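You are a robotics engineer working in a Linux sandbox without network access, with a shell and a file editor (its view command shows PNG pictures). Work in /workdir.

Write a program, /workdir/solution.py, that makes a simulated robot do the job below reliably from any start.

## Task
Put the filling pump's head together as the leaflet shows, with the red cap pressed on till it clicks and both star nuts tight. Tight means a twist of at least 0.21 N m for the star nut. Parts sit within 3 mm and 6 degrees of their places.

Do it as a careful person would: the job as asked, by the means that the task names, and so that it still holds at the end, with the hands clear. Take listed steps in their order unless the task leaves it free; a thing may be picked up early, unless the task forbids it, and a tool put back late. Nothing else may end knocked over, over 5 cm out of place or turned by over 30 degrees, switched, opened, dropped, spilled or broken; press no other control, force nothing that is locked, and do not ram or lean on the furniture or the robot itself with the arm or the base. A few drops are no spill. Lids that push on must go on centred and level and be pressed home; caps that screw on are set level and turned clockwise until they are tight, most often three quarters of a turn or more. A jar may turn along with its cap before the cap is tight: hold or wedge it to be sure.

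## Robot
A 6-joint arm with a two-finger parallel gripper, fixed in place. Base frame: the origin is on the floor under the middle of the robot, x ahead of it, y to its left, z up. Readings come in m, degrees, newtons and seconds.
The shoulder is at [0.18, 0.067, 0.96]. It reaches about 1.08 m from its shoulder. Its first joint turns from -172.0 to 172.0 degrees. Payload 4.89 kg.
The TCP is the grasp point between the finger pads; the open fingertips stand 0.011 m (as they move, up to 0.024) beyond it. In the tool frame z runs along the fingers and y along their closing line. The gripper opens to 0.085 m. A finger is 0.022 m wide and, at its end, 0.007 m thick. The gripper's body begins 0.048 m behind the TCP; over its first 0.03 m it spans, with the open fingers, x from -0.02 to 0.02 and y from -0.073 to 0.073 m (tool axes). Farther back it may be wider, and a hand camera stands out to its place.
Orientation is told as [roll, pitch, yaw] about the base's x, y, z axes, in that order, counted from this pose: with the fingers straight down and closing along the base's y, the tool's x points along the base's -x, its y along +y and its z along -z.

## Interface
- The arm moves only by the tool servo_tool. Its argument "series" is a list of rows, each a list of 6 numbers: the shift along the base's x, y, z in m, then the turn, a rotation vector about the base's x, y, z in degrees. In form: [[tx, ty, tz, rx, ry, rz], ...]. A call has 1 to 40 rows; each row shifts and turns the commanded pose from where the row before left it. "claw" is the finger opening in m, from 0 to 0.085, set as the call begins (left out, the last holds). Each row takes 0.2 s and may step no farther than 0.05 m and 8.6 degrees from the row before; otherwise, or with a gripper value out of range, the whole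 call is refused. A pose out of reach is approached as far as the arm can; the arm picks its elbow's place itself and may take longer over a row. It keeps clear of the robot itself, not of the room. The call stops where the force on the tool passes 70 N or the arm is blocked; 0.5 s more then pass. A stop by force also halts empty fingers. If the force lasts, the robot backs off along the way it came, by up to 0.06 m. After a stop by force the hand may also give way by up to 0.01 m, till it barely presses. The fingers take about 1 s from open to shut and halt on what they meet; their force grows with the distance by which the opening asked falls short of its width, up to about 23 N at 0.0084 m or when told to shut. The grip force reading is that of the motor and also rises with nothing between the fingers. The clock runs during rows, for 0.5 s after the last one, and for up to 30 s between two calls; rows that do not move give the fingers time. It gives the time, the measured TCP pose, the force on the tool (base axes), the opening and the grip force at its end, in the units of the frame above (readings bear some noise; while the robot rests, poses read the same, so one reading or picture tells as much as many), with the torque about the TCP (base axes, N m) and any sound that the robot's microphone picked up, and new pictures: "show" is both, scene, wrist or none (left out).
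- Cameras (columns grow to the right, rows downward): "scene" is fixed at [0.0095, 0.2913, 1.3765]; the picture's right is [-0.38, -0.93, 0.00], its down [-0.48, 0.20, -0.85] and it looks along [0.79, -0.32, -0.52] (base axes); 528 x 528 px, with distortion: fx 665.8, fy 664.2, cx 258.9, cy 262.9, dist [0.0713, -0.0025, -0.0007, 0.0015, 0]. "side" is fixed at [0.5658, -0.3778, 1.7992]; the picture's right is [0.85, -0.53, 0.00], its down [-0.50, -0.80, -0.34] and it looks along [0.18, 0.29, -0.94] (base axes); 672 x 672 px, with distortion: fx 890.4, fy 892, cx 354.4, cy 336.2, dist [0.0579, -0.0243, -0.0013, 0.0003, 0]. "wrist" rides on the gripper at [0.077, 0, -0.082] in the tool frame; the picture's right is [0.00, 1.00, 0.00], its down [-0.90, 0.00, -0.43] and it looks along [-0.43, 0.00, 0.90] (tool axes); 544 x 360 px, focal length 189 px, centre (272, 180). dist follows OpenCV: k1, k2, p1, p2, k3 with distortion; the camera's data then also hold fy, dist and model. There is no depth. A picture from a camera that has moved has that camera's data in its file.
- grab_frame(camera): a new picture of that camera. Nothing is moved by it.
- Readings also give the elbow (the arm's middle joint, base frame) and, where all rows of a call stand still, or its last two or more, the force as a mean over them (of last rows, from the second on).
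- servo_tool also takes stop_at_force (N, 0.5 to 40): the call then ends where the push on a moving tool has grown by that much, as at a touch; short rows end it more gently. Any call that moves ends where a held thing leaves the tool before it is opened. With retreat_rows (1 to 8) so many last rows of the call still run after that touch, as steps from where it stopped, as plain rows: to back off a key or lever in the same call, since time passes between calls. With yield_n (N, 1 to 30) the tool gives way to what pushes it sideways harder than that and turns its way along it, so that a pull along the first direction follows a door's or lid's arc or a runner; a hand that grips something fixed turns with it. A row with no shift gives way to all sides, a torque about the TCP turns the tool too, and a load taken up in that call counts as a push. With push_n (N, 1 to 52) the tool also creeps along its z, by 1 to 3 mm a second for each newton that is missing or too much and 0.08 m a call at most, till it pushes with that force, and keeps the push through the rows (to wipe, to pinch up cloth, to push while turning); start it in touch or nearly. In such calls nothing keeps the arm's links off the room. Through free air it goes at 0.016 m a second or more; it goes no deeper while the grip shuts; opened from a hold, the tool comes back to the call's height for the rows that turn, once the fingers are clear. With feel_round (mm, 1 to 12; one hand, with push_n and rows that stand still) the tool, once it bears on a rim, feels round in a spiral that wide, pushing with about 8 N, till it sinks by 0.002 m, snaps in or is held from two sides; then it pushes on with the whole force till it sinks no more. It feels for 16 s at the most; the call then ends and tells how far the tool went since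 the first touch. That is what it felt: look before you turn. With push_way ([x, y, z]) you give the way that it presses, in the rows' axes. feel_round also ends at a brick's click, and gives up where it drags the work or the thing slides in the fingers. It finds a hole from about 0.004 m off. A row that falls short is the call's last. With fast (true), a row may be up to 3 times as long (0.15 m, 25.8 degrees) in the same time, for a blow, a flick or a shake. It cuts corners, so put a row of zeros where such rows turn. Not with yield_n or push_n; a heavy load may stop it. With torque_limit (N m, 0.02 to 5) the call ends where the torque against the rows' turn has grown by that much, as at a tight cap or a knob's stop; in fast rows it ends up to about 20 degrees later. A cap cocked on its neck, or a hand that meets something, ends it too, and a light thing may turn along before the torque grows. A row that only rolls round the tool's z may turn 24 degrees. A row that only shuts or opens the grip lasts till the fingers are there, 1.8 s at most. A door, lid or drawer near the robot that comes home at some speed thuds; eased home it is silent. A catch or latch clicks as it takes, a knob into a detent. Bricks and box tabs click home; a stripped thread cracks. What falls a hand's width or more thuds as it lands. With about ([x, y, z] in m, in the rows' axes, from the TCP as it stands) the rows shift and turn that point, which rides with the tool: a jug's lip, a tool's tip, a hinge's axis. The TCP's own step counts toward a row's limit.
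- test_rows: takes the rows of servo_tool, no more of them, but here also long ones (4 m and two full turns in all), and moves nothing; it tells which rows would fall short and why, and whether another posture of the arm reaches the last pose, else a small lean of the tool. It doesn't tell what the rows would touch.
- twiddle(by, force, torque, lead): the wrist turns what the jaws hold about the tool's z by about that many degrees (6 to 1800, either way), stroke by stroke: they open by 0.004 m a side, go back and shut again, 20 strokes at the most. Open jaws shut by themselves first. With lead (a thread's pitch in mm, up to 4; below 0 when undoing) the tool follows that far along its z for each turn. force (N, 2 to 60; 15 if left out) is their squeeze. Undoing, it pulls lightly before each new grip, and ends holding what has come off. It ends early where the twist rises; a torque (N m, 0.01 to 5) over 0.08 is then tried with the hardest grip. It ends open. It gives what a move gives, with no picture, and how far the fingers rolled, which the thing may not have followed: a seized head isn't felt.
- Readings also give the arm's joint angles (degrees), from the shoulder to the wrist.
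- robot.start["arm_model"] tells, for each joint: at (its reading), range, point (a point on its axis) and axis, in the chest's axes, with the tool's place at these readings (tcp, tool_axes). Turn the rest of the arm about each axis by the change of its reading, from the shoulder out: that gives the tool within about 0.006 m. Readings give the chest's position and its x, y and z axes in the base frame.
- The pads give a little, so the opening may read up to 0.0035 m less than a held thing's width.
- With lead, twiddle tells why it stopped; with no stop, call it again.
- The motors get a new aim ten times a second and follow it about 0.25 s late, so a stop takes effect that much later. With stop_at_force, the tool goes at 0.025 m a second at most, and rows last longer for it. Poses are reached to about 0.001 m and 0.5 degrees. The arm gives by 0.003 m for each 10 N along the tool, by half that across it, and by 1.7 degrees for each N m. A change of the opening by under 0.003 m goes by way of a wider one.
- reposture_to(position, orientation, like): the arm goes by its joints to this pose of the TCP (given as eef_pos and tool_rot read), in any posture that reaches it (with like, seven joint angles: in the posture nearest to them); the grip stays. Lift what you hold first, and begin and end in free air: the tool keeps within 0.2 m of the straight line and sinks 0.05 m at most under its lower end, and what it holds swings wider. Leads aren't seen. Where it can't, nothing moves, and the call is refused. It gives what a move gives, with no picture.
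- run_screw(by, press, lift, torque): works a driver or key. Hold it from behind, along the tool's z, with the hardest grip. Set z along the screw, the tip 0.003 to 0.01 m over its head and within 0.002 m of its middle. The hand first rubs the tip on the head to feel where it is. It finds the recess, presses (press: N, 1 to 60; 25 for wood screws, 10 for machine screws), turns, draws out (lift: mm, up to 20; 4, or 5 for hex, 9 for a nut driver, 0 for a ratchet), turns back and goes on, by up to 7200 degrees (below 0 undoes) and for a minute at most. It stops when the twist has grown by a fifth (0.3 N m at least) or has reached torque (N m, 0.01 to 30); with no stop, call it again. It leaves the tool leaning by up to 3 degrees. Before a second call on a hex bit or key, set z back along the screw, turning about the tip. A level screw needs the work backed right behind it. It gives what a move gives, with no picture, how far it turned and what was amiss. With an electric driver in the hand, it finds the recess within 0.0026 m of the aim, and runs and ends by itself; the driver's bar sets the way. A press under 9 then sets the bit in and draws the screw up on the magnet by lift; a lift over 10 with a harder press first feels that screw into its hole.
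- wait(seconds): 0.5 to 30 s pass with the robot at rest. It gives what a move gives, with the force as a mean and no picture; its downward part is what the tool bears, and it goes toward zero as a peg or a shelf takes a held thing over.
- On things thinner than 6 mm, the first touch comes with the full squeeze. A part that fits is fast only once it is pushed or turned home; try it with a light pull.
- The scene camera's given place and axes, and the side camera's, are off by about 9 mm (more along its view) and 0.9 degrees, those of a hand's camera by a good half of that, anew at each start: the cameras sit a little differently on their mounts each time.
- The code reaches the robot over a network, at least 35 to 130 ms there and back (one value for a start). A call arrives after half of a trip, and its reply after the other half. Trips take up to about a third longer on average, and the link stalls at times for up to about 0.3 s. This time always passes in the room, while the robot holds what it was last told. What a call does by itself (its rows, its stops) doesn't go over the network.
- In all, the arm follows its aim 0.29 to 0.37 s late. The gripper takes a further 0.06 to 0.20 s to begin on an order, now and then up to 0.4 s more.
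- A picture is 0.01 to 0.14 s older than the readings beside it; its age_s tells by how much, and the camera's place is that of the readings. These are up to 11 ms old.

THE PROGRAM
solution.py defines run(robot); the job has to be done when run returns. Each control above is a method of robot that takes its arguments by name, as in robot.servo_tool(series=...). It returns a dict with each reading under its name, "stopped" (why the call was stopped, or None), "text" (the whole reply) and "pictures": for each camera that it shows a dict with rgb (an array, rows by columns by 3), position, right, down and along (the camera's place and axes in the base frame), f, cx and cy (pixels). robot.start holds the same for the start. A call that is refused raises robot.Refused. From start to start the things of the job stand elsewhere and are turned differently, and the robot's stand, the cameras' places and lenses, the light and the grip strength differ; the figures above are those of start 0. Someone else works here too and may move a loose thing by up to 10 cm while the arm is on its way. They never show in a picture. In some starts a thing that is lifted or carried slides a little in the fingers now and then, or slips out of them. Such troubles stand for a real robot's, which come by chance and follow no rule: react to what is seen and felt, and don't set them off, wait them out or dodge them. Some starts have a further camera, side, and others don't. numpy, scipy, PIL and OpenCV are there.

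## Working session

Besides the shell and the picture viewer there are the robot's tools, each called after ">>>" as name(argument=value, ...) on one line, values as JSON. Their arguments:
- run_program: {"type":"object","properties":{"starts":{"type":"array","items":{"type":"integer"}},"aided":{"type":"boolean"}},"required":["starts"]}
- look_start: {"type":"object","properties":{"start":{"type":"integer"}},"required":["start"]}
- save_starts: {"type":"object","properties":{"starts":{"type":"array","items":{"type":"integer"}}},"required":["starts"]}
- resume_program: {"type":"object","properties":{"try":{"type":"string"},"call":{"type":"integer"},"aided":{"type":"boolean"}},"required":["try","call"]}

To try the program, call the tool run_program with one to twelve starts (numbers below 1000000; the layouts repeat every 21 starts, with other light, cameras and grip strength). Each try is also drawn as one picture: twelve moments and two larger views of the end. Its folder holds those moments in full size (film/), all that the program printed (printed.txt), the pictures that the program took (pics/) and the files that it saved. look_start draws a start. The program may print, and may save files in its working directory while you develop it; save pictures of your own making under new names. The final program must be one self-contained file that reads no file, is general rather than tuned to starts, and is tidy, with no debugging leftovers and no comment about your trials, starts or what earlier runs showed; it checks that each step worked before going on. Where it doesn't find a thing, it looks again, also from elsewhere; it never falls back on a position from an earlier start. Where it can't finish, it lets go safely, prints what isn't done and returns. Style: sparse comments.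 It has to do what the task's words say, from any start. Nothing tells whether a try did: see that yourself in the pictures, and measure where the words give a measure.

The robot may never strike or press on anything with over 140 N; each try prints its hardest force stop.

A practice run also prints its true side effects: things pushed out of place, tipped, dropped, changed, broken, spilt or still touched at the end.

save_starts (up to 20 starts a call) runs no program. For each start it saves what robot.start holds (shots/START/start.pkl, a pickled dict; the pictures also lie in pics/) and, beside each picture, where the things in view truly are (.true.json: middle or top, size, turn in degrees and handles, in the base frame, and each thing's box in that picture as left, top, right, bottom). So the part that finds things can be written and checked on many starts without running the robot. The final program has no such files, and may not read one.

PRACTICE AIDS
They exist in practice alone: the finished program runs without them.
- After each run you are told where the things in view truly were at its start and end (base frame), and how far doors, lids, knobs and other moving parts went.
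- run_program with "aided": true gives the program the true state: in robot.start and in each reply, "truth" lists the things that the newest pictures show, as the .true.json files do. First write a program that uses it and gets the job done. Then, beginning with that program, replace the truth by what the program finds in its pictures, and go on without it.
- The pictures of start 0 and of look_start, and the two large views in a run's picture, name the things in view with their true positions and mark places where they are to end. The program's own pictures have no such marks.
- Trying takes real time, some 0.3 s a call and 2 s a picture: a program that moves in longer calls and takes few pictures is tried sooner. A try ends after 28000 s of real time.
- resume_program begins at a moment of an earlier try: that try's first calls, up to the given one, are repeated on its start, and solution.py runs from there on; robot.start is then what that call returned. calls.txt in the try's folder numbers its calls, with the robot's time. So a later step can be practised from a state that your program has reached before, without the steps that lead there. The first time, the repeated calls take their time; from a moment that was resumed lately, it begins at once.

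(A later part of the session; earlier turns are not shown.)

```bash
cd /workdir && cat src/2_vision.py
```

```text
# ---------------------------------------------------------------- pictures

def rigid(twist):
    T = np.eye(4)
    T[:3, :3] = Rotation.from_rotvec(twist[3:6]).as_matrix()
    T[:3, 3] = twist[:3]
    return T


class Lens:
    """How the hand camera differs from its data: shift, turn, focal length and centre."""
    SPREAD = np.r_[[4 * MM] * 3, [0.008] * 3, 0.3, 0.5, 0.5]

    def __init__(self):
        self.error = np.zeros(9)
        self.mount = np.eye(4)

    def adjust(self, step):
        self.error = self.error + step
        self.mount = rigid(self.error)


class View:
    def __init__(self, picture, lens=None, tool=None, opening=0.085):
        self.lens, self.tool, self.opening = lens or Lens(), tool, opening
        self.rgb = np.ascontiguousarray(picture['rgb'], np.uint8)
        self.colour = self.rgb.astype(np.float32) / 255
        self.size = np.array(self.rgb.shape[1::-1])
        self.given = pose(picture['position'])
        self.given[:3, :3] = Rotation.from_matrix(np.c_[picture['right'], picture['down'], picture['along']]).as_matrix()
        self.given_f, self.given_centre = picture['f'], np.array([picture['cx'], picture['cy']]) - 0.5
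        self.mask_fingers()

    @property
    def T(self):
        return self.given @ self.lens.mount

    @property
    def eye(self):
        return self.T[:3, 3]

    @property
    def f(self):
        return self.given_f + self.lens.error[6]

    @property
    def centre(self):
        return self.given_centre + self.lens.error[7:9]

    def local(self, points):
        T = self.T
        return (np.asarray(points) - T[:3, 3]) @ T[:3, :3]

    def project(self, points):
        q = self.local(points)
        return self.centre + self.f * q[..., :2] / np.maximum(q[..., 2:], 1e-3)

    def on_level(self, pixels, z):
        flat = (np.asarray(pixels, float) - self.centre) / self.f
        ray = np.concatenate([flat, np.ones_like(flat[..., :1])], -1) @ self.T[:3, :3].T
        return self.eye + ray * (z - self.eye[2]) / np.minimum(ray[..., 2:], -1e-3)

    def mask_fingers(self):
        self.blocked = np.ones(self.rgb.shape[:2], np.uint8)
        self.blocked[3:-3, 3:-3] = 0
        if self.tool is not None:
            for low, high in finger_boxes(self.opening) + BODY_BOXES[:1]:
                cv2.fillConvexPoly(self.blocked, self.outline(apply(self.tool, box_skin(low, high, 1.0))), 1)
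            self.blocked = cv2.dilate(self.blocked, np.ones((3, 3), np.uint8))

    def shows(self, points):
        i = np.clip(self.project(points), 0, self.size - 1).round().astype(int)
        return self.blocked[i[..., 1], i[..., 0]] == 0

    def sample(self, pixels, image=None):
        pixels = np.clip(pixels, -10, 2000).astype(np.float32)
        image = self.colour if image is None else image
        return cv2.remap(image, pixels[..., 0], pixels[..., 1], cv2.INTER_CUBIC, borderMode=cv2.BORDER_REPLICATE)

    def mask(self, kind):
        """The pixels that have the look of this kind of part."""
        hue, saturation, value = cv2.split(cv2.cvtColor(self.rgb, cv2.COLOR_RGB2HSV_FULL).astype(np.float32))
        if kind.hue:
            low, high = kind.hue
            fits = abs(wrap(hue * 360 / 256 - (low + high) / 2)) <= (high - low) / 2
            fits &= (saturation > (125 if low < 38 else 100)) & (value > 45)
        else:
            around = cv2.medianBlur(value.astype(np.uint8), 81 if kind is ROTOR else 31)
            fits = (value < 0.6 * around if kind is ROTOR else value > 1.09 * around + 2) & (saturation < 90)
        return cv2.morphologyEx((fits & (self.blocked == 0)).astype(np.uint8), cv2.MORPH_CLOSE, np.ones((3, 3)))

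    def outline(self, points):
        return cv2.convexHull(np.clip(self.project(points), -5000, 5000).round().astype(np.int32))

    def unexplained(self, kind, known):
        """The mask without the known things that could be taken for such a part."""
        explained = np.zeros_like(self.blocked)
        for thing in known:
            if thing.kind is LEAFLET:
                cv2.fillConvexPoly(explained, self.outline(apply(thing.T, box_skin((-.21, -.153, 0), (.21, .153, 0), 1))), 1)
            elif thing.kind is DRIVE and kind is ROTOR:
                body = apply(thing.T, box_skin((-.085, -.06, 0), (.085, .06, .06), 1))
                cv2.fillConvexPoly(explained, self.outline(body), 1)
                cv2.fillConvexPoly(explained, self.outline(body[body[:, 2] > body[:, 2].mean()]), 0)
            elif thing.kind is kind and self.local(thing.middle)[2] > kind.radius:
                cv2.fillConvexPoly(explained, self.outline(thing.corners), 1)
        return self.mask(kind) * (1 - cv2.dilate(explained, np.ones((5, 5))))

    def spots(self, kind, known=()):
        """The pixels of each patch that has the look of this kind of part, largest first."""
        count, labels, stats, _ = cv2.connectedComponentsWithStats(self.unexplained(kind, known))
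        spots = []
        for i in 1 + np.argsort(-stats[1:, 4]):
            x, y, width, height, area = stats[i]
            if area >= 10:
                spots.append(np.argwhere(labels[y:y + height, x:x + width] == i)[:, ::-1] + (x, y))
        return spots


class Sight:
    """A thing's edges as one view should show them."""

    def __init__(self, view, thing, others=()):
        self.view, self.thing = view, thing
        eye = apply(inv(thing.T), view.eye)
        rows, traits = [], []
        for prism in thing.kind.prisms:
            found = prism.visible_edges(eye)
            for solid in thing.kind.solids:
                if solid is not prism:
                    found = found[~solid.hides(found[:, :3], eye, 0.0)]
            rows.append(found)
            traits.append(np.tile([*prism.signal, prism.weight, prism.either], (len(found), 1)))
        rows = np.vstack(rows)
        points = apply(thing.T, rows[:, :3])
        seen = view.shows(points)
        ray = view.eye - thing.middle
        for other in others:
            t = np.clip((other.middle - thing.middle) @ ray / (ray @ ray), 0, 1)
            if other is not thing and norm(thing.middle + t * ray - other.middle) < other.kind.radius + thing.kind.radius:
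                back = inv(other.T)
                for solid in other.kind.solids:
                    seen &= ~solid.hides(apply(back, points), apply(back, view.eye), 0.3 * MM)
        self.share = seen.mean() if len(seen) else 0.0
        self.points, traits = rows[seen, :3], np.vstack(traits)[seen]
        self.signal, self.weight, self.either = traits[:, :3], traits[:, 3], traits[:, 4] > 0
        self.pixels = view.project(points[seen])
        along, out = (view.project(apply(thing.T, self.points + 1e-4 * rows[seen, i:i + 3])) - self.pixels for i in (3, 6))
        self.normals = unit(np.c_[along[:, 1], -along[:, 0]])
        self.normals *= np.where((self.normals * out).sum(1) < 0, -1, 1)[:, None]
        self.found, self.strength = self.pixels, np.zeros(len(self.pixels))

    def measure(self, reach):
        """Finds each edge within `reach` pixels along its normal."""
        if len(self.pixels):
            steps = np.arange(-round(reach * 4) - 3, round(reach * 4) + 4) / 4
            profile = self.view.sample(self.pixels[:, None] + self.normals[:, None] * steps[:, None])
            fall = ((profile[:, :-6] - profile[:, 6:]) * self.signal[:, None]).sum(2)
            fall = np.where(self.either[:, None], abs(fall), fall) / (profile.mean((1, 2))[:, None] + 0.15)
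            steps, rows = steps[3:-3], np.arange(len(fall))
            best = (fall * np.exp(-0.5 * (steps / reach) ** 2)).argmax(1)
            for _ in range(2):
                best = np.clip(best, 1, len(steps) - 2)
                a, b, c = (fall[rows, best + i] for i in (-1, 0, 1))
                peak, best = best, best + np.where(b >= np.maximum(a, c), 0, np.where(c > a, 1, -1))
            offset = steps[peak] + 0.25 * np.clip((a - c) / (2 * (a - 2 * b + c) - 1e-9), -1, 1)
            self.found = self.pixels + self.normals * offset[:, None]
            self.strength = np.clip((b - 0.015) / 0.09, 0, 1) * (best == peak)
        return self

    def residuals(self):
        return ((self.view.project(apply(self.thing.T, self.points)) - self.found) * self.normals).sum(1)

    def jacobians(self, pivot):
        """Residuals against a shift and turn of the thing (base axes), and against the lens error."""
        points = apply(self.thing.T, self.points)
        q = self.view.local(points)
        radial = (self.normals * q[:, :2]).sum(1) / q[:, 2]
        g = np.c_[self.normals, -radial] * (self.view.f / q[:, 2:])
        world = g @ self.view.T[:3, :3].T
        return np.c_[world, np.cross(points - pivot, world)], np.c_[-g, np.cross(g, q), radial, self.normals]

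    def trust(self, residuals, scale):
        return self.weight * self.strength / (1 + (residuals / scale) ** 2)

    def support(self):
        return (self.weight * self.strength * np.exp(-(self.residuals() / 0.8) ** 2)).sum()

    def best_shift(self, reach):
        """The pixel shift at which the edges match best, and how well they do."""
        if len(self.pixels) < 8:
            return 0.0, np.zeros(2)
        keep = np.arange(0, len(self.pixels), 1 + len(self.pixels) // 160)
        low = np.floor(self.pixels.min(0)).astype(int) - reach - 3
        width, height = np.ceil(self.pixels.max(0)).astype(int) + reach + 4 - low
        patch = cv2.getRectSubPix(self.view.rgb, (int(width), int(height)),
                                  (low[0] + (width - 1) / 2, low[1] + (height - 1) / 2)).astype(np.float32) / 255
        patch = cv2.GaussianBlur(patch, (0, 0), 0.7)
        level = cv2.blur(patch.mean(2), (5, 5))[..., None] + 0.15
        down, right = (g / level for g in np.gradient(patch, axis=(0, 1)))
        total = np.zeros((2 * reach + 1, 2 * reach + 1))
        for i in keep:
            x, y = (self.pixels[i] - low).round().astype(int)
            window = np.s_[y - reach:y + reach + 1, x - reach:x + reach + 1]
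            fall = -(right[window] * self.normals[i, 0] + down[window] * self.normals[i, 1]) @ self.signal[i]
            total += self.weight[i] * np.clip((abs(fall) if self.either[i] else fall) / 0.08, -0.3, 1)
        y, x = np.unravel_index(total.argmax(), total.shape)
        return total.max() / self.weight[keep].sum(), np.array([x, y]) - reach


# ---------------------------------------------------------------- fitting

EDGE_NOISE = 0.6


def level_spread(shift=0.02, turn=1.0):
    return np.r_[shift, shift, 0.02 * MM, 1e-4, 1e-4, turn]


def nudge(thing, step, pivot):
    thing.T = pose(pivot) @ rigid(step) @ pose(-pivot) @ thing.T


def rate(views, thing, others=()):
    """The share of the thing's edges that the views bear out."""
    sights = [s.measure(1.5) for s in (Sight(v, thing, others) for v in views) if s.share > 0.25]
    return sum(s.support() for s in sights) / max(sum(s.weight.sum() for s in sights), 10)


def fit(views, thing, others=(), spread=level_spread(), axes=np.eye(3), reaches=(3, 2, 1.5), riders=()):
    """Moves the thing, and its riders with it, onto their edges.

    `spread` is how far its middle may shift along and turn about `axes`.
    """
    frame = np.kron(np.eye(2), axes)
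    prior = frame @ np.diag(np.asarray(spread) ** -2.0) @ frame.T
    moved, group = np.zeros(6), [thing, *riders]
    for reach in reaches:
        sights = [Sight(v, t, others).measure(reach) for v in views for t in group]
        for _ in range(4):
            H, b, pivot = prior.copy(), prior @ moved, thing.middle
            for s in sights:
                r, J = s.residuals(), s.jacobians(pivot)[0]
                w = s.trust(r, 0.25 * reach) / EDGE_NOISE ** 2
                H += J.T @ (J * w[:, None])
                b += J.T @ (w * r)
            step = -np.linalg.solve(H, b)
            for t in group:
                nudge(t, step, pivot)
            moved += step
    thing.score = rate(views, thing, others)
    return thing


def turned(T, kind, angle):
    """The pose turned about the vertical through the thing's middle."""
    middle = apply(T, kind.middle)
    return pose(middle, angle) @ pose(-middle) @ T


def search(view, kind, T, others=(), radius=8 * MM, angles=None):
    """The best match of a thing near a pose, shifted level and turned about the vertical."""
    if angles is None:
        count = int(np.ceil(kind.symmetry / min(12, 0.25 / kind.radius)))
        angles = np.arange(count) * kind.symmetry / count if count else [0.0]
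    middle = apply(T, kind.middle)
    reach = int(np.clip(radius * view.f / norm(view.eye - middle), 3, 30))
    trials = []
    for angle in angles:
        thing = Thing(kind, turned(T, kind, angle))
        score, shift = Sight(view, thing, others).best_shift(reach)
        thing.T = shifted(thing.T, view.on_level(view.project(middle) + shift, middle[2]) - middle)
        trials.append((score, thing))
    trials.sort(key=lambda trial: -trial[0])
    return max((fit([view], thing, others) for _, thing in trials[:2]), key=lambda thing: thing.score)


def calibrate(views, things, lens):
    """Adjusts the lens, the things' places and the bench's height together; returns the rise of the bench."""
    rise = 0.0
    for reach in (0, 3, 2, 1.5, 1.5):
        sights = []
        for view in views:
            for i, thing in enumerate(things):
                if norm(view.eye - thing.middle) > 0.36 or Sight(view, thing, things).share < 0.5:
                    continue
                others = [t for t in things if t is not thing]
                seen = thing if reach else search(view, thing.kind, thing.T, others, 14 * MM, [0.0])
                sight = Sight(view, seen, others).measure(reach or 2)
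                sight.thing = thing
                if reach or seen.score > 0.4:
                    sights.append((i, sight))
        for scale in ([0.25 * reach] * 3 if reach else [8, 4, 2, 1, 0.5]):
            size = 10 + 3 * len(things)
            H = np.diag(np.r_[Lens.SPREAD, 0.02, [0.02, 0.02, 0.5] * len(things)] ** -2.0)
            b = H @ np.r_[lens.error, np.zeros(size - 9)]
            for i, sight in sights:
                r, (own, camera) = sight.residuals(), sight.jacobians(sight.thing.middle)
                J, w = np.c_[camera, own[:, [2, 0, 1, 5]]], sight.trust(r, scale) / EDGE_NOISE ** 2
                index = np.r_[0:10, 10 + 3 * i:13 + 3 * i]
                H[np.ix_(index, index)] += J.T @ (J * w[:, None])
                b[index] += J.T @ (w * r)
            step = -np.linalg.solve(H, b)
            lens.adjust(step[:9])
            rise += step[9]
            for thing, (x, y, turn) in zip(things, step[10:].reshape(-1, 3)):
                nudge(thing, np.array([x, y, step[9], 0, 0, turn]), thing.middle)
        for view in views:
            view.mask_fingers()
    return rise


# ---------------------------------------------------------------- finding things

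def scan(views, kind, stance, signals, cell, count=6):
    """Likely places of a large thing: where every signal falls across its first outline."""
    prism = kind.prisms[0]
    every = slice(None, None, len(prism.mid) // 44)
    rim = np.c_[prism.mid[every], np.full(len(prism.mid[every]), prism.z1)]
    out = np.c_[prism.normal[every], np.zeros(len(rim))] * 1.7 * cell
    pairs = np.stack([apply(stance, rim - out), apply(stance, rim + out)], 1)
    levels = np.round(pairs[..., 2].mean(1), 2)
    pad, n = int(np.ceil((norm(pairs[..., :2]).max()) / cell)) + 1, int(0.9 / cell)
    origin = np.mean([v.eye[:2] for v in views], axis=0) - cell * n / 2
    grid = origin + cell * np.stack(np.meshgrid(*[np.arange(-pad, n + pad)] * 2), -1)
    yaws = np.arange(0, kind.symmetry, np.degrees(1.5 * cell / prism.radius))
    total = np.zeros((len(yaws), n, n), np.float32)
    for view in views:
        images = [np.where(view.blocked, np.nan, cv2.GaussianBlur(np.log(view.colour + 0.15) @ signal, (0, 0), 1.0))
                  for signal in signals]
        for level in np.unique(levels):
            z = pairs[levels == level, :, 2].mean()
            pixels = view.project(np.dstack([grid, np.full(grid.shape[:2], z)]))
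            flat = np.array([view.sample(pixels, image.astype(np.float32)) for image in images]) / 0.08
            for sums, yaw in zip(total, yaws):
                for ends in pad + np.round(apply(pose(yaw=yaw), pairs[levels == level])[..., :2] / cell).astype(int):
                    inside, outside = (flat[:, y:y + n, x:x + n] for x, y in ends)
                    sums += np.clip(cv2.patchNaNs((inside - outside).min(0)), -0.3, 1)
    best, which, places = total.max(0), total.argmax(0), []
    for _ in range(count):
        y, x = np.unravel_index(best.argmax(), best.shape)
        places.append(pose([*(origin + cell * np.array([x, y])), 0], yaws[which[y, x]]) @ stance)
        cv2.circle(best, (int(x), int(y)), int(0.02 / cell), -1, -1)
    return places


def find_large(views, kind, stance, signals, cell, others=()):
    found = []
    for T in scan(views, kind, stance, signals, cell):
        view = max(views, key=lambda v: Sight(v, Thing(kind, T), others).share)
        found.append(fit(views, search(view, kind, T, others, 4 * cell, (-3, 0, 3)), others, reaches=(5, 3, 2, 1.5)))
    return max(found, key=lambda thing: thing.score)


def hidden(view, point, things):
    return any(solid.hides(apply(inv(t.T), point[None]), apply(inv(t.T), view.eye), 0.0)[0]
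               for t in things for solid in t.kind.solids)


def spot_size(view, spot, kind, at):
    return np.ptp(spot, axis=0).max() * view.local(at)[2] / view.f / (2 * kind.radius)


def find_upright(views, kind, level, known):
    """Parts of this kind that stand on the bench and are not known yet, best first."""
    found = []
    for view in views:
        for spot in view.spots(kind):
            at = view.on_level((spot.min(0) + spot.max(0)) / 2, level + kind.middle[2])
            if not 0.35 < spot_size(view, spot, kind, at) < 1.9 or norm(at - view.eye) > 0.62 or hidden(view, at, known):
                continue
            if any(norm(t.middle - at) < kind.radius for t in found + list(known) if t.kind is kind):
                continue
            thing = search(view, kind, pose(at - kind.middle), known, 0.004 + 0.2 * kind.radius)
            if thing.score > 0.35 and fit(views, thing, known).score > 0.35:
                found.append(thing)
    return sorted(found, key=lambda thing: -thing.score)


def suspects(view, kind, level, known):
    """Where patches of the part's look would lie if they rested on what is behind them."""
    places = []
    for spot in view.spots(kind, known):
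        ray = np.linspace(*(view.on_level(spot.mean(0), level + z) for z in (0.16, kind.middle[2])), 70)
        touching = np.min([t.distance(ray) for t in known if t.kind is not LEAFLET], axis=0) < 0
        at = ray[max(0, touching.argmax() - 3)] if touching.any() else ray[-1]
        if 0.3 < spot_size(view, spot, kind, at) < 2 and norm(at - view.eye) < 0.62:
            places.append(at)
    return places


@lru_cache(None)
def attitudes(kind):
    """Turns that cover all the ways in which a part may lie."""
    spins = np.linspace(0, kind.symmetry, max(1, int(np.ceil(kind.symmetry / 22.5))), endpoint=False)
    return [pose(yaw=yaw, pitch=tip) @ pose(yaw=spin)
            for tip in np.arange(0, 91 if kind.flips else 181, 22.5) for spin in spins
            for yaw in np.linspace(0, 360, max(1, round(16 * np.sin(np.radians(tip)))), endpoint=False)]


def find_tumbled(views, kind, near, level, known):
    """A part in any pose, close to the first view's line of sight through `near`."""
    masks = [view.unexplained(kind, known) for view in views]
    ray = np.linspace(*(views[0].on_level(views[0].project(near), level + z) for z in (0.16, 0.004)), 60)
    aside = np.linspace(-1, 1, 9) * (0.004 + 0.5 * kind.radius)
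    grid = ray[:, None] + [(x, y, 0) for x in aside for y in aside]
    votes = -40 * norm(grid - near) ** 2
    for view, mask in zip(views, masks):
        blur = 0.45 * kind.radius * view.f / norm(near - view.eye)
        votes += view.sample(view.project(grid), cv2.GaussianBlur(mask.astype(np.float32), (0, 0), blur))
    centre = grid.reshape(-1, 3)[votes.argmax()]
    body = kind.prisms[0]
    shell = np.vstack([np.c_[body.outline[::2], np.full(len(body.outline[::2]), z)] for z in (body.z0, body.z1)])
    trials = [Thing(kind, shifted(T, centre - apply(T, np.r_[body.centre, (body.z0 + body.z1) / 2])))
              for T in attitudes(kind)]

    def overlap(thing):
        total = 0.0
        for view, mask in zip(views, masks):
            shape = cv2.fillConvexPoly(np.zeros_like(mask), view.outline(apply(thing.T, shell)), 1)
            total += cv2.countNonZero(shape & mask) - 0.35 * cv2.countNonZero(shape)
        return total

    trials = sorted(trials, key=overlap, reverse=True)[:48]
    for thing in trials:
        pull, stiffness = np.zeros(3), 0.02 * np.eye(3)
        for view in views:
            sight, distance = Sight(view, thing, known), norm(view.eye - thing.middle)
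            score, shift = sight.best_shift(int(np.clip((0.005 + 0.15 * kind.radius) * view.f / distance, 3, 20)))
            line = unit(view.eye - thing.middle)
            across = max(score, 0) * sight.share * (np.eye(3) - np.outer(line, line))
            pull += across @ (view.on_level(view.project(thing.middle) + shift, thing.middle[2]) - thing.middle)
            stiffness += across
        thing.T, thing.score = shifted(thing.T, np.linalg.solve(stiffness, pull)), np.trace(stiffness)
    trials = sorted(trials, key=lambda thing: -thing.score)[:10 if len(views) > 1 else 3]
    for thing in trials:
        fit(views, thing, known, [0.01] * 3 + [0.3] * 3, reaches=(8, 5, 3, 2, 1.5)[kind.radius < 0.025:])
        thing.score -= 20 * max(0, level - 2 * MM - thing.corners[:, 2].min()) * (len(views) > 1)
    return come_to_rest(views, max(trials, key=lambda thing: thing.score), level, known)


def come_to_rest(views, thing, level, known):
    """Stands a fitted part exactly on the bench if that suits the views as well."""
    kind, foot = thing.kind, np.r_[thing.middle[:2], level]
    thing.T = kind.tidy(thing.T)
    if thing.corners[:, 2].min() < level + 3 * MM:
        thing.T = kind.resting(thing.T, foot)
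        if lean(thing.T) < 9:
            flat = fit(views, Thing(kind, kind.resting(pose(yaw=heading(thing.T)), foot)), known)
            if flat.score > thing.score - 0.04 or lean(thing.T) < 2:
                return flat
    return thing


def find_guard(views, level):
    """The guard, on a bench whose height is only guessed: its size in the picture tells how far off it is."""
    found = []
    for view in views:
        for spot in view.spots(GUARD)[:12]:
            corners = view.on_level(cv2.convexHull(spot)[:, 0], level)[:, :2].astype(np.float32)
            middle, sides, angle = cv2.minAreaRect(corners)
            if 1.9 < max(sides) / (min(sides) + 1e-9) < 2.9 and 0.08 < max(sides) < 0.26:
                top = view.eye + (np.r_[middle, level] - view.eye) * 0.146 / max(sides)
                T = pose(top - GUARD.height * UP, angle + 90 * (sides[1] > sides[0]))
                guard = fit([view], Thing(GUARD, T), spread=[0.02, 0.02, 0.02, 1e-4, 1e-4, 1])
                nearby = search(max(views, key=lambda v: (v is not view) * Sight(v, guard).share), GUARD, guard.T,
                                radius=0.015, angles=[0])
                guard.score = (guard.score + nearby.score) / 2
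                found.append(guard)
    return max(found, key=lambda thing: thing.score, default=None)
```

```bash
cd /workdir && cat src/3_arm.py src/4_plan.py
```

```text
# ---------------------------------------------------------------- arm

STILL = [0.0] * 6


class Arm:
    def __init__(self, robot):
        self.robot = robot
        model, chest = robot.start['arm_model'], np.array(robot.start['chest position'])
        point, across = np.array(model['point']) + chest, np.array(model['axis'][1])
        tcp, along = np.array(model['tcp']) + chest, np.array(model['tool_axes'])[2]

        def in_plane(a, b):
            return norm(np.cross(a - b, across))

        self.shoulder = np.r_[point[0, :2], point[1, 2]]
        self.side_step = (point[5] - point[0]) @ across
        self.hand_length = (tcp - point[5]) @ along
        self.wrist_step = in_plane(tcp - along * self.hand_length, point[4])
        self.stretch = in_plane(point[3], point[1]) + in_plane(point[4], point[3])
        self.roll_limit = model['range'][-1][1] - 10
        self.heard, self.claw, self.bias = '', robot.start['grip_width'], np.zeros(3)
        self.note(robot.start)
        self.camera = inv(self.T) @ View(robot.start['pictures']['wrist']).T

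    def note(self, reply):
        self.reply = reply
        roll, pitch, yaw = reply['tool_rot']
        self.T = pose(self.bias + reply['eef_pos'], yaw, pitch, roll) @ FINGERS_DOWN
        self.force = np.array(reply['contact_force'])
        self.torque = np.array(reply['wrist_torque'])
        self.opening = reply['grip_width']
        self.heard += ' ' + str(reply.get('heard') or '')
        return reply

    def agree_with(self, views):
        """Takes out the steady level offset between the tool's readings and the camera's."""
        terms = np.vstack([np.c_[np.eye(3)[:, :2], v.tool[:3, :3]] for v in views])
        gaps = np.concatenate([(v.given - v.tool)[:3, 3] for v in views])
        self.bias[:2] += np.clip(np.linalg.lstsq(terms, gaps, rcond=None)[0][:2], -2 * MM, 2 * MM)
        self.note(self.reply)

    @property
    def at(self):
        return self.T[:3, 3].copy()

    def posture(self, T):
        """Spare reach, base turn, wrist roll and points along the wrist and forearm for a pose of the tool."""
        along = T[:3, 2]
        centre = T[:3, 3] - self.hand_length * along
        offset = centre - self.shoulder
        base = np.arctan2(offset[1], offset[0]) - np.arcsin(min(1, self.side_step / norm(offset[:2])))
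        across = np.array([-np.sin(base), np.cos(base), 0])
        ahead = unit(np.cross(along, across))
        bend = centre - self.wrist_step * ahead
        forearm = bend - self.side_step * across
        roll = np.arctan2(np.cross(ahead, -T[:3, 0]) @ along, -ahead @ T[:3, 0])
        links = np.vstack([np.linspace(centre, bend, 4), np.linspace(bend, forearm, 5)[1:],
                           np.linspace(forearm, self.shoulder, 16)[1:6]])
        return self.stretch - norm(forearm - self.shoulder), np.degrees(base), np.degrees(roll), links

    def reaches(self, T, spare=0.008):
        room, _, roll, _ = self.posture(T)
        return room > spare and abs(roll) < self.roll_limit

    def azimuth(self, at):
        """The yaw at which the wrist is unrolled over a point."""
        return self.posture(tool_pose(np.r_[at[:2], self.shoulder[2]], 0))[1]

    def within_reach(self, T):
        inward = unit(np.r_[(self.shoulder - T[:3, 3])[:2], 0])
        for _ in range(200):
            if self.posture(T)[0] > 0.005:
                break
            T = shifted(T, 0.003 * inward)
        return T

    def line(self, start, goal, step=0.035, turn=8.0):
        """Poses along a straight line; the wrist rolls the way that keeps it within its range."""
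        yaws = []
        for T in (start, goal):
            _, base, roll, _ = self.posture(T)
            yaws.append(base - roll + wrap(heading(T) - base + roll))
        first, last = (pose(yaw=-y) @ T for y, T in zip(yaws, (start, goal)))
        swing, shift = turn_between(first, last), goal[:3, 3] - start[:3, 3]
        n = max(1, int(np.ceil(max(norm(shift) / step, (abs(yaws[1] - yaws[0]) + norm(swing)) / turn))))
        poses = []
        for t in np.arange(1, n + 1) / n:
            T = pose(start[:3, 3] + t * shift, yaws[0] + t * (yaws[1] - yaws[0]))
            T[:3, :3] = T[:3, :3] @ Rotation.from_rotvec(t * swing, degrees=True).as_matrix() @ first[:3, :3]
            poses.append(T)
        return poses

    def servo(self, rows, **options):
        if 'claw' in options:
            self.claw = options['claw'] = float(np.clip(options['claw'], 0, 0.085))
        return self.note(self.robot.servo_tool(series=np.array(rows, float).tolist(), **options))

    def rows(self, poses):
        return [[*(b[:3, 3] - a[:3, 3]), *turn_between(a, b)] for a, b in zip([self.T] + poses, poses)]

    def attains(self, goal):
        """Asks the robot whether it could come down to this pose."""
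        above = self.within_reach(shifted(goal, 0.1 * UP))
        rows = self.rows(self.line(self.T, above, 0.1, 20) + self.line(above, goal))
        return 'fall short' not in self.robot.test_rows(series=np.array(rows).tolist())['text']

    def follow(self, poses, **options):
        """Runs through the poses; tells whether nothing stopped the arm."""
        rows = self.rows(poses) + [STILL]
        for i in range(0, len(rows), 40):
            if self.servo(rows[i:i + 40], **options)['stopped']:
                return False
        return True

    def move(self, *goals, step=0.03, **options):
        poses = [self.T]
        for goal in goals:
            poses += self.line(poses[-1], goal, step)
        return self.follow(poses[1:], **options)

    def rise(self, by, **options):
        return self.move(self.within_reach(shifted(self.T, by * UP)), step=0.015, **options)

    def settle(self, goal, within=0.6 * MM):
        """Goes to a pose nearby and takes out what the joints' friction leaves of the way."""
        for share in (1, 0.8, 0.6, 0.6):
            error, turn = goal[:3, 3] - self.at, turn_between(self.T, goal)
            if norm(error[:2]) < within and abs(error[2]) < 1.5 * within and norm(turn) < 0.7:
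                break
            count = int(max(norm(error) / 0.01, norm(turn) / 4)) + 1
            if self.servo([np.r_[error, turn * (norm(turn) > 0.4)] * share / count] * count + [STILL])['stopped']:
                return False
        return True

    def grip(self, opening):
        self.servo([STILL] * 3, claw=opening)

    def picture(self, camera='wrist'):
        return self.robot.grab_frame(camera=camera)['pictures'][camera]


# ---------------------------------------------------------------- grips and seats

class Pinch:
    """Two opposite places on a part that the pads may press, along the y axis of `frame`."""

    def __init__(self, frame, width, span, depth, cost=0, slant=180, seats=True):
        self.frame, self.shape = frame, (width * MM, span * MM, depth * MM)
        self.width, self.cost, self.slant, self.seats = width * MM, cost * MM, slant, seats

    def hold(self, aside=0.0):
        return self.frame @ pad_pose(*self.shape, 0, 0, aside)[0]


def pad_pose(width, span, depth, tilt, back, aside):
    """The tool's pose at a pinch, and how long a line the pads then press."""
    turn, tip = tool_pose((0, 0, 0), 0, tilt), depth - back
    line = np.linspace(-span, span, 41)[:, None] * turn[2, :3]
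    pressed = (abs(line[:, 0] - aside) < 0.010) & (line[:, 2] < tip) & (line[:, 2] > tip - 0.036)
    return turn @ pose((aside, 0, tip - tip_reach(width))), 2 * span * pressed.mean()


def fingertips(width):
    return np.array([(x, y * (width / 2 + 0.007), tip_reach(width)) for x in (-0.011, 0.011) for y in (-1, 1)])


TILTS = np.arange(-180, 180, 6)


@lru_cache(None)
def pad_poses(width, span, depth):
    """For each tilt, the tool's possible poses at a pinch with their fingertips and their worth."""
    shifts = [(back * MM, aside * MM) for aside in (0, -4, 4, -7, 7) for back in range(14)]
    table = [[pad_pose(width, span, depth, tilt, *shift) for shift in shifts] for tilt in TILTS]
    holds, bite = (np.array([[cell[i] for cell in row] for row in table]) for i in (0, 1))
    tips = fingertips(width) @ holds[..., :3, :3].swapaxes(-1, -2) + holds[..., None, :3, 3]
    return holds, tips, np.minimum(bite, 10 * MM) - abs(np.array(shifts)) @ (0.02, 0.25)


def pinches(at, yaws, *size, roll=0, **traits):
    return [Pinch(pose(np.array(at) * MM, roll=roll) @ pose(yaw=yaw), *size, **traits) for yaw in yaws]


def end_pinches(kind, span, x=0.0):
    return pinches((x, 0, kind.height / 2 / MM), (0, 180), kind.height / MM, span, 4, roll=90, cost=2, seats=False)


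AROUND, BOTH = range(0, 360, 10), (0, 180)
PINCHES = {
    ROTOR: pinches((0, 0, 4.9), AROUND, 58, 4.9, 3.5),
    ROLLER: pinches((0, 0, 10), AROUND, 18, 10, 5) + end_pinches(ROLLER, 9),
    DISC: pinches((0, 0, 4.4), AROUND, 58, 4.4, 3.1) + end_pinches(DISC, 29),
    CAP: pinches((0, 0, 6.6), AROUND, 22, 6.6, 4.6) + end_pinches(CAP, 11),
    SHOE: pinches((-4, 0, 28), BOTH, 58, 28, 2) + pinches((-4, 0, 42), BOTH, 58, 14, 2, cost=2) + end_pinches(SHOE, 29, -3),
    GUARD: pinches((0, 0, 4.8), BOTH, 58, 4.8, 3.4, slant=36)
    + [p for y in (-22.4, 22.4) for p in pinches((0, y, 4.8), BOTH, 13.2, 4.8, 3.4, cost=3, slant=12)]
    + [p for x in (-44, 44) for p in pinches((x, 0, 4.8), (90, 270), 56.2, 4.8, 3.4, cost=4, slant=12, seats=False)],
    NUT: pinches((0, 0, 11.2), range(0, 360, 60), 27.5, 5.6, 7)
    + pinches((0, 0, 11.2), range(30, 360, 60), 31.8, 5.6, 7, cost=1.5, seats=False) + end_pinches(NUT, 8)}
NUT_HOLD, NUT_WIDTH = PINCHES[NUT][0].hold(), PINCHES[NUT][0].width


def regrips_needed(kind, T):
    """How many quarter turns part this pose from the upright one."""
    T = kind.tidy(T)
    return 2 if kind is SHOE and abs(T[2, 1]) > 0.7 else int(lean(T) > 45) + int(lean(T) > 135)


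def way_in(T):
    """The steepest way from above into a grip that runs along the pads."""
    return unit(UP - T[2, 1] * T[:3, 1])


class Seat:
    """Where a part belongs on the drive or the rotor.

    It meets its peg `entry` mm above the seat, and what sets its turn about `pivot` at `catch`.
    """

    def __init__(self, name, kind, base, at, entry, catch=None, yaw=0, pivot=(0, 0, 0)):
        self.name, self.kind, self.base, self.T = name, kind, base, pose(np.array(at) * MM, yaw)
        self.entry, self.catch, self.pivot = entry * MM, catch and catch * MM, np.array(pivot) * MM


DISC_SEAT, CAP_SEAT, GUARD_SEAT, NUT_SEAT = ROTOR_BASE + 20, 101.3, PLATE + 56, PLATE + 66
SEATS = [
    Seat('the rotor', ROTOR, DRIVE, (0, 0, PLATE), SHAFT_TOP - PLATE, SQUARE_TOP - PLATE),
    *[Seat(f'roller {i + 1}', ROLLER, ROTOR, (x, y, ROTOR_BASE), PIN_TOP - ROTOR_BASE) for i, (x, y) in enumerate(PINS)],
    Seat('the disc', DISC, ROTOR, (0, 0, DISC_SEAT), SHAFT_TOP - PLATE - DISC_SEAT, PIN_TOP - DISC_SEAT),
    Seat('the red cap', CAP, DRIVE, (0, 0, CAP_SEAT), SHAFT_TOP - CAP_SEAT),
    *[Seat(f'shoe {i + 1}', SHOE, DRIVE, (x, 0, PLATE), STUD_TOP - PLATE, DOWEL_TOP - PLATE, 180 * (x < 0), (0, -17, 0))
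      for i, (x, _) in enumerate(STUDS)],
    Seat('the guard', GUARD, DRIVE, (0, 0, GUARD_SEAT), STUD_TOP - GUARD_SEAT),
    *[Seat(f'star nut {i + 1}', NUT, DRIVE, (x, y, NUT_SEAT), STUD_TOP - NUT_SEAT) for i, (x, y) in enumerate(STUDS)]]


class Plan:
    """How to take a part and where to set it: `hold` is the tool's pose in the part's frame."""

    def __init__(self, part, hold, width, opening, turn=None, spot=None):
        self.part, self.hold, self.width, self.opening, self.turn, self.spot = part, hold, width, opening, turn, spot


RELEASE = 5 * MM


class Bench:
    """What stands on the bench, and the room that it leaves the arm."""

    def __init__(self, arm):
        self.arm, self.level, self.area = arm, None, None
        self.drive = self.leaflet = None
        self.loose, self.seated = [], []

    @property
    def things(self):
        return [t for t in (self.drive, self.leaflet) if t] + self.seated + self.loose

    def place_of(self, seat):
        return next(t for t in [self.drive] + self.seated if t.kind is seat.base).T @ seat.T

    def room(self, points, extra=0.0, skip=None):
        """The least distance, up to 3 cm, from the points to the things."""
        extra, least = np.broadcast_to(extra, len(points)), 0.03
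        for thing in self.things:
            near = norm(points - thing.middle) - extra < thing.kind.radius + least
            if thing is not skip and near.any():
                least = min(least, (thing.distance(points[near]) - extra[near]).min() - 4 * MM * (thing is self.leaflet))
        return least

    def clearance(self, T, opening, skip=None, load=None):
        """The room around the arm, the hand and its load (points in the tool frame)."""
        points, extra = hand_points(round(opening, 3))
        links = self.arm.posture(T)[3]
        points, extra = np.vstack([apply(T, points), links]), np.r_[extra, np.full(len(links), 0.06)]
        if load is not None:
            points, extra = np.vstack([points, apply(T, load)]), np.r_[extra, np.full(len(load), 1e-6)]
        return min(self.room(points, extra, skip), (points[:, 2] - extra)[extra > 0].min() - self.level)

    def route(self, goal, opening, load=None, floor=0.0, margin=0.015):
        """Poses that lead to the goal, over whatever stands in the way and no lower than `floor`."""
        arm = self.arm
        stations = [arm.T] + arm.line(arm.T, goal, 0.025)
        lowest = max(floor, min(arm.at[2], goal[2, 3]))

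        def at_height(T, z):
            return arm.within_reach(shifted(T, (z - T[2, 3]) * UP))

        needed = []
        for T in stations:
            z = lowest
            while self.clearance(at_height(T, z), opening, load=load) < margin and z < self.level + 0.36:
                z += 0.008
            needed.append(z)
        needed[0], needed[-1] = max(needed[0], arm.at[2]), max(needed[-1], goal[2, 3])
        poses = [arm.T]
        for i, T in enumerate(stations):
            z = min(max(needed[:i + 2]), max(needed[max(i - 1, 0):]))
            poses += arm.line(poses[-1], at_height(T, z))
            if i in (0, len(stations) - 1):
                poses.append(poses[-1])
        return poses[1:] + arm.line(poses[-1], goal, 0.02)

    def viewpoint(self, point, swing=0, distance=0.2):
        """A pose from which the hand camera sees the point well."""
        arm = self.arm
        ray = unit(arm.camera[:3, 2] - 0.2 * arm.camera[:3, 1])
        for further in np.arange(0, 0.3, 0.04):
            for tilt in (-10, 10, 30):
                for yaw in sorted(range(-150, 151, 30), key=lambda y: abs(y - swing))[:3 + 2 * (further > 0.1)]:
                    T = tool_pose(point, arm.azimuth(point) + yaw, tilt)
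                    T = T @ pose(-arm.camera[:3, 3] - (distance + further) * ray)
                    if arm.reaches(T) and self.clearance(T, arm.claw) > 0.025:
                        return T
        return arm.within_reach(tool_pose(np.r_[point[:2], self.level + 0.34], arm.azimuth(point)))

    def pick_room(self, part, T, width):
        """The room left when a part is taken or set down with the tool at T, and the opening to come with."""
        if not (self.arm.reaches(T) and self.arm.reaches(shifted(T, 0.08 * UP), 0.005)):
            return -1.0, width
        way = [shifted(T, back * way_in(T)) for back in ((0, 0.015, 0.03, 0.05) if abs(T[2, 1]) > 0.05 else (0,))]
        best = (-1.0, width)
        for play in (12 * MM, 6 * MM):
            room = min(self.clearance(step, width + play, part) for step in way)
            best = max(best, (room if play > 6 * MM else min(room - MM, 3 * MM), width + play))
            if best[0] > 3 * MM:
                break
        return best

    def seat_holds(self, part, seat):
        """The grips in which the part can be seated: merit, hold, width and the part's turn on the seat."""
        kind, place, arm, merits, holds = part.kind, self.place_of(seat), self.arm, {}, []
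        for aside in (0, -3 * MM, 3 * MM) if kind is ROLLER else (0,):
            for pinch in (p for p in PINCHES[kind] if p.seats):
                hold, options = pinch.hold(aside), []
                for turn in range(0, 360, kind.symmetry or 10):
                    on_seat = pose(yaw=turn) @ hold
                    key, T = tuple(np.round(on_seat, 4).ravel() + 0.0), place @ on_seat
                    if key not in merits:
                        room = self.clearance(T, pinch.width + RELEASE, part) if arm.reaches(T) else -1
                        roll = abs(arm.posture(T)[2])
                        merits[key] = min(room, 6 * MM) - 4e-6 * roll - 3e-5 * max(0, roll - 110) * (kind is NUT)
                    options.append((merits[key], turn))
                merit, turn = max(options)
                if merit > 0.5 * MM:
                    holds.append((merit - abs(aside) / 10 - pinch.cost, hold, pinch.width, turn))
        return holds

    def direct_plan(self, part, seat):
        """The best grip that serves both to take the part and to seat it."""
        plans = []
        for merit, hold, width, turn in self.seat_holds(part, seat) if lean(part.T) < 40 else ():
            T = part.T @ hold
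            if apply(T, fingertips(width))[:, 2].min() > self.level + 0.8 * MM:
                room, opening = self.pick_room(part, T, width)
                merit += min(room, 10 * MM) / 2 - 4e-6 * abs(self.arm.posture(T)[2]) - 0.02 * abs(T[2, 1])
                if room > 2 * MM:
                    plans.append((merit, Plan(part, hold, width, opening, turn)))
        return max(plans, key=lambda plan: plan[0])[1] if plans else None

    def free_spots(self, part):
        """Free places within easy reach, in the area where the kit lay; the nearest come first."""
        low, high = self.area.min(0), self.area.max(0)
        spots = []
        for x in np.arange(low[0], high[0], 0.015):
            for y in np.arange(low[1], high[1], 0.015):
                at = np.array([x, y, self.level])
                if cv2.pointPolygonTest(self.area, (float(x), float(y)), False) < 0:
                    continue
                if self.arm.posture(tool_pose(at + 0.12 * UP, 0))[0] < 0.03:
                    continue
                gap = min(t.distance(at[None] + 0.005 * UP)[0] for t in self.things if t is not part) - part.kind.radius
                if gap > 0.012:
                    spots.append((norm(at - part.middle) + 0.5 * norm(at - self.drive.middle) - 8 * min(gap, 0.06), at))
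        chosen = []
        for _, at in sorted(spots, key=lambda spot: spot[0]):
            if all(norm(at - other) > 0.04 for other in chosen):
                chosen.append(at)
        return chosen[:6]

    def slanted_holds(self, part, T, most):
        """Grips that can take the part at pose T and stand it so that it needs `most` regrips or fewer.

        Yields the regrips left, the cost, the new stance and the plan, the most promising first.
        """
        kind, options = part.kind, []
        lowest = apply(T, kind.hull)[:, 2].min()
        floor = lowest + (0.8 * MM if lowest < self.level + MM else 2.8 * MM)
        for pinch in PINCHES[kind]:
            holds, tips, worth = pad_poses(*pinch.shape)
            for pitch in (0, 90, -90, 180):
                stance = kind.resting(pose(pitch=pitch) @ inv(pinch.frame), np.zeros(3))
                left = regrips_needed(kind, stance)
                now, then = (T @ pinch.frame)[2], (stance @ pinch.frame)[2]
                if left > most or abs(now[1]) > 0.75:
                    continue
                upright = np.minimum(*(-holds[:, 0, :3, 2] @ up[:3] for up in (now, then)))
                free = ((tips @ now[:3]).min(2) + now[3] > floor) & ((tips @ then[:3]).min(2) + then[3] > 0.8 * MM)
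                for i in np.nonzero((upright > 0.49) & (abs(TILTS) <= pinch.slant))[0]:
                    j = (worth[i] * free[i]).argmax()
                    if free[i, j] and worth[i, j] > 2.5 * MM:
                        cost = pinch.cost - worth[i, j] + 1e-4 * np.degrees(np.arccos(min(1, upright[i]))) + 0.012 * abs(now[1])
                        options.append((left, cost, stance, pinch.frame @ holds[i, j], pinch.width))
        for left, cost, stance, hold, width in sorted(options, key=lambda option: option[:2]):
            points, extra = hand_points(round(width + 12 * MM, 3))
            if (apply(stance @ hold, points)[:, 2] - extra)[extra > 0].min() > 6 * MM:
                room, opening = self.pick_room(part, T @ hold, width)
                if room > 1.5 * MM:
                    yield left, cost - min(room, 14 * MM), stance, Plan(part, hold, width, opening)

    def staging_plan(self, part, seat=None):
        """A way to bring a part to a free spot, nearer to upright, from where it can go on."""
        kind, spots = part.kind, self.free_spots(part)
        onward = self.seat_holds(part, seat) if seat else []

        def leads_on(spot, left):
            if left:
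                return any(self.slanted_holds(part, spot, left - 1))
            return not seat or any(self.pick_room(part, spot @ hold, width)[0] > 6 * MM for _, hold, width, _ in onward)

        options = self.slanted_holds(part, part.T, regrips_needed(kind, part.T))
        for _ in range(4):
            for left, _, stance, plan in sorted(islice(options, 12), key=lambda option: option[:2]):
                if not self.arm.attains(part.T @ plan.hold):
                    continue
                own = heading(part.T @ plan.hold) - heading(stance @ plan.hold)
                for at, yaw in product(spots, sorted(range(-180, 180, 30), key=abs)):
                    plan.spot = kind.resting(pose(yaw=own + yaw) @ stance, at)
                    T = plan.spot @ plan.hold
                    if self.pick_room(part, T, plan.width)[0] > 6 * MM and leads_on(plan.spot, left) and self.arm.attains(T):
                        return plan
        return None

    def clearing_plan(self, part, seat):
        """A way to move aside a loose neighbour that keeps the fingers from the part."""
        for other in sorted(self.loose, key=lambda t: t.distance(part.corners).min()):
            if other is not part and other.distance(part.corners).min() < 0.06:
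                self.loose.remove(other)
                helps = any(self.slanted_holds(part, part.T, 2))
                self.loose.append(other)
                plan = helps and self.staging_plan(other)
                if plan:
                    return plan
        return None
```

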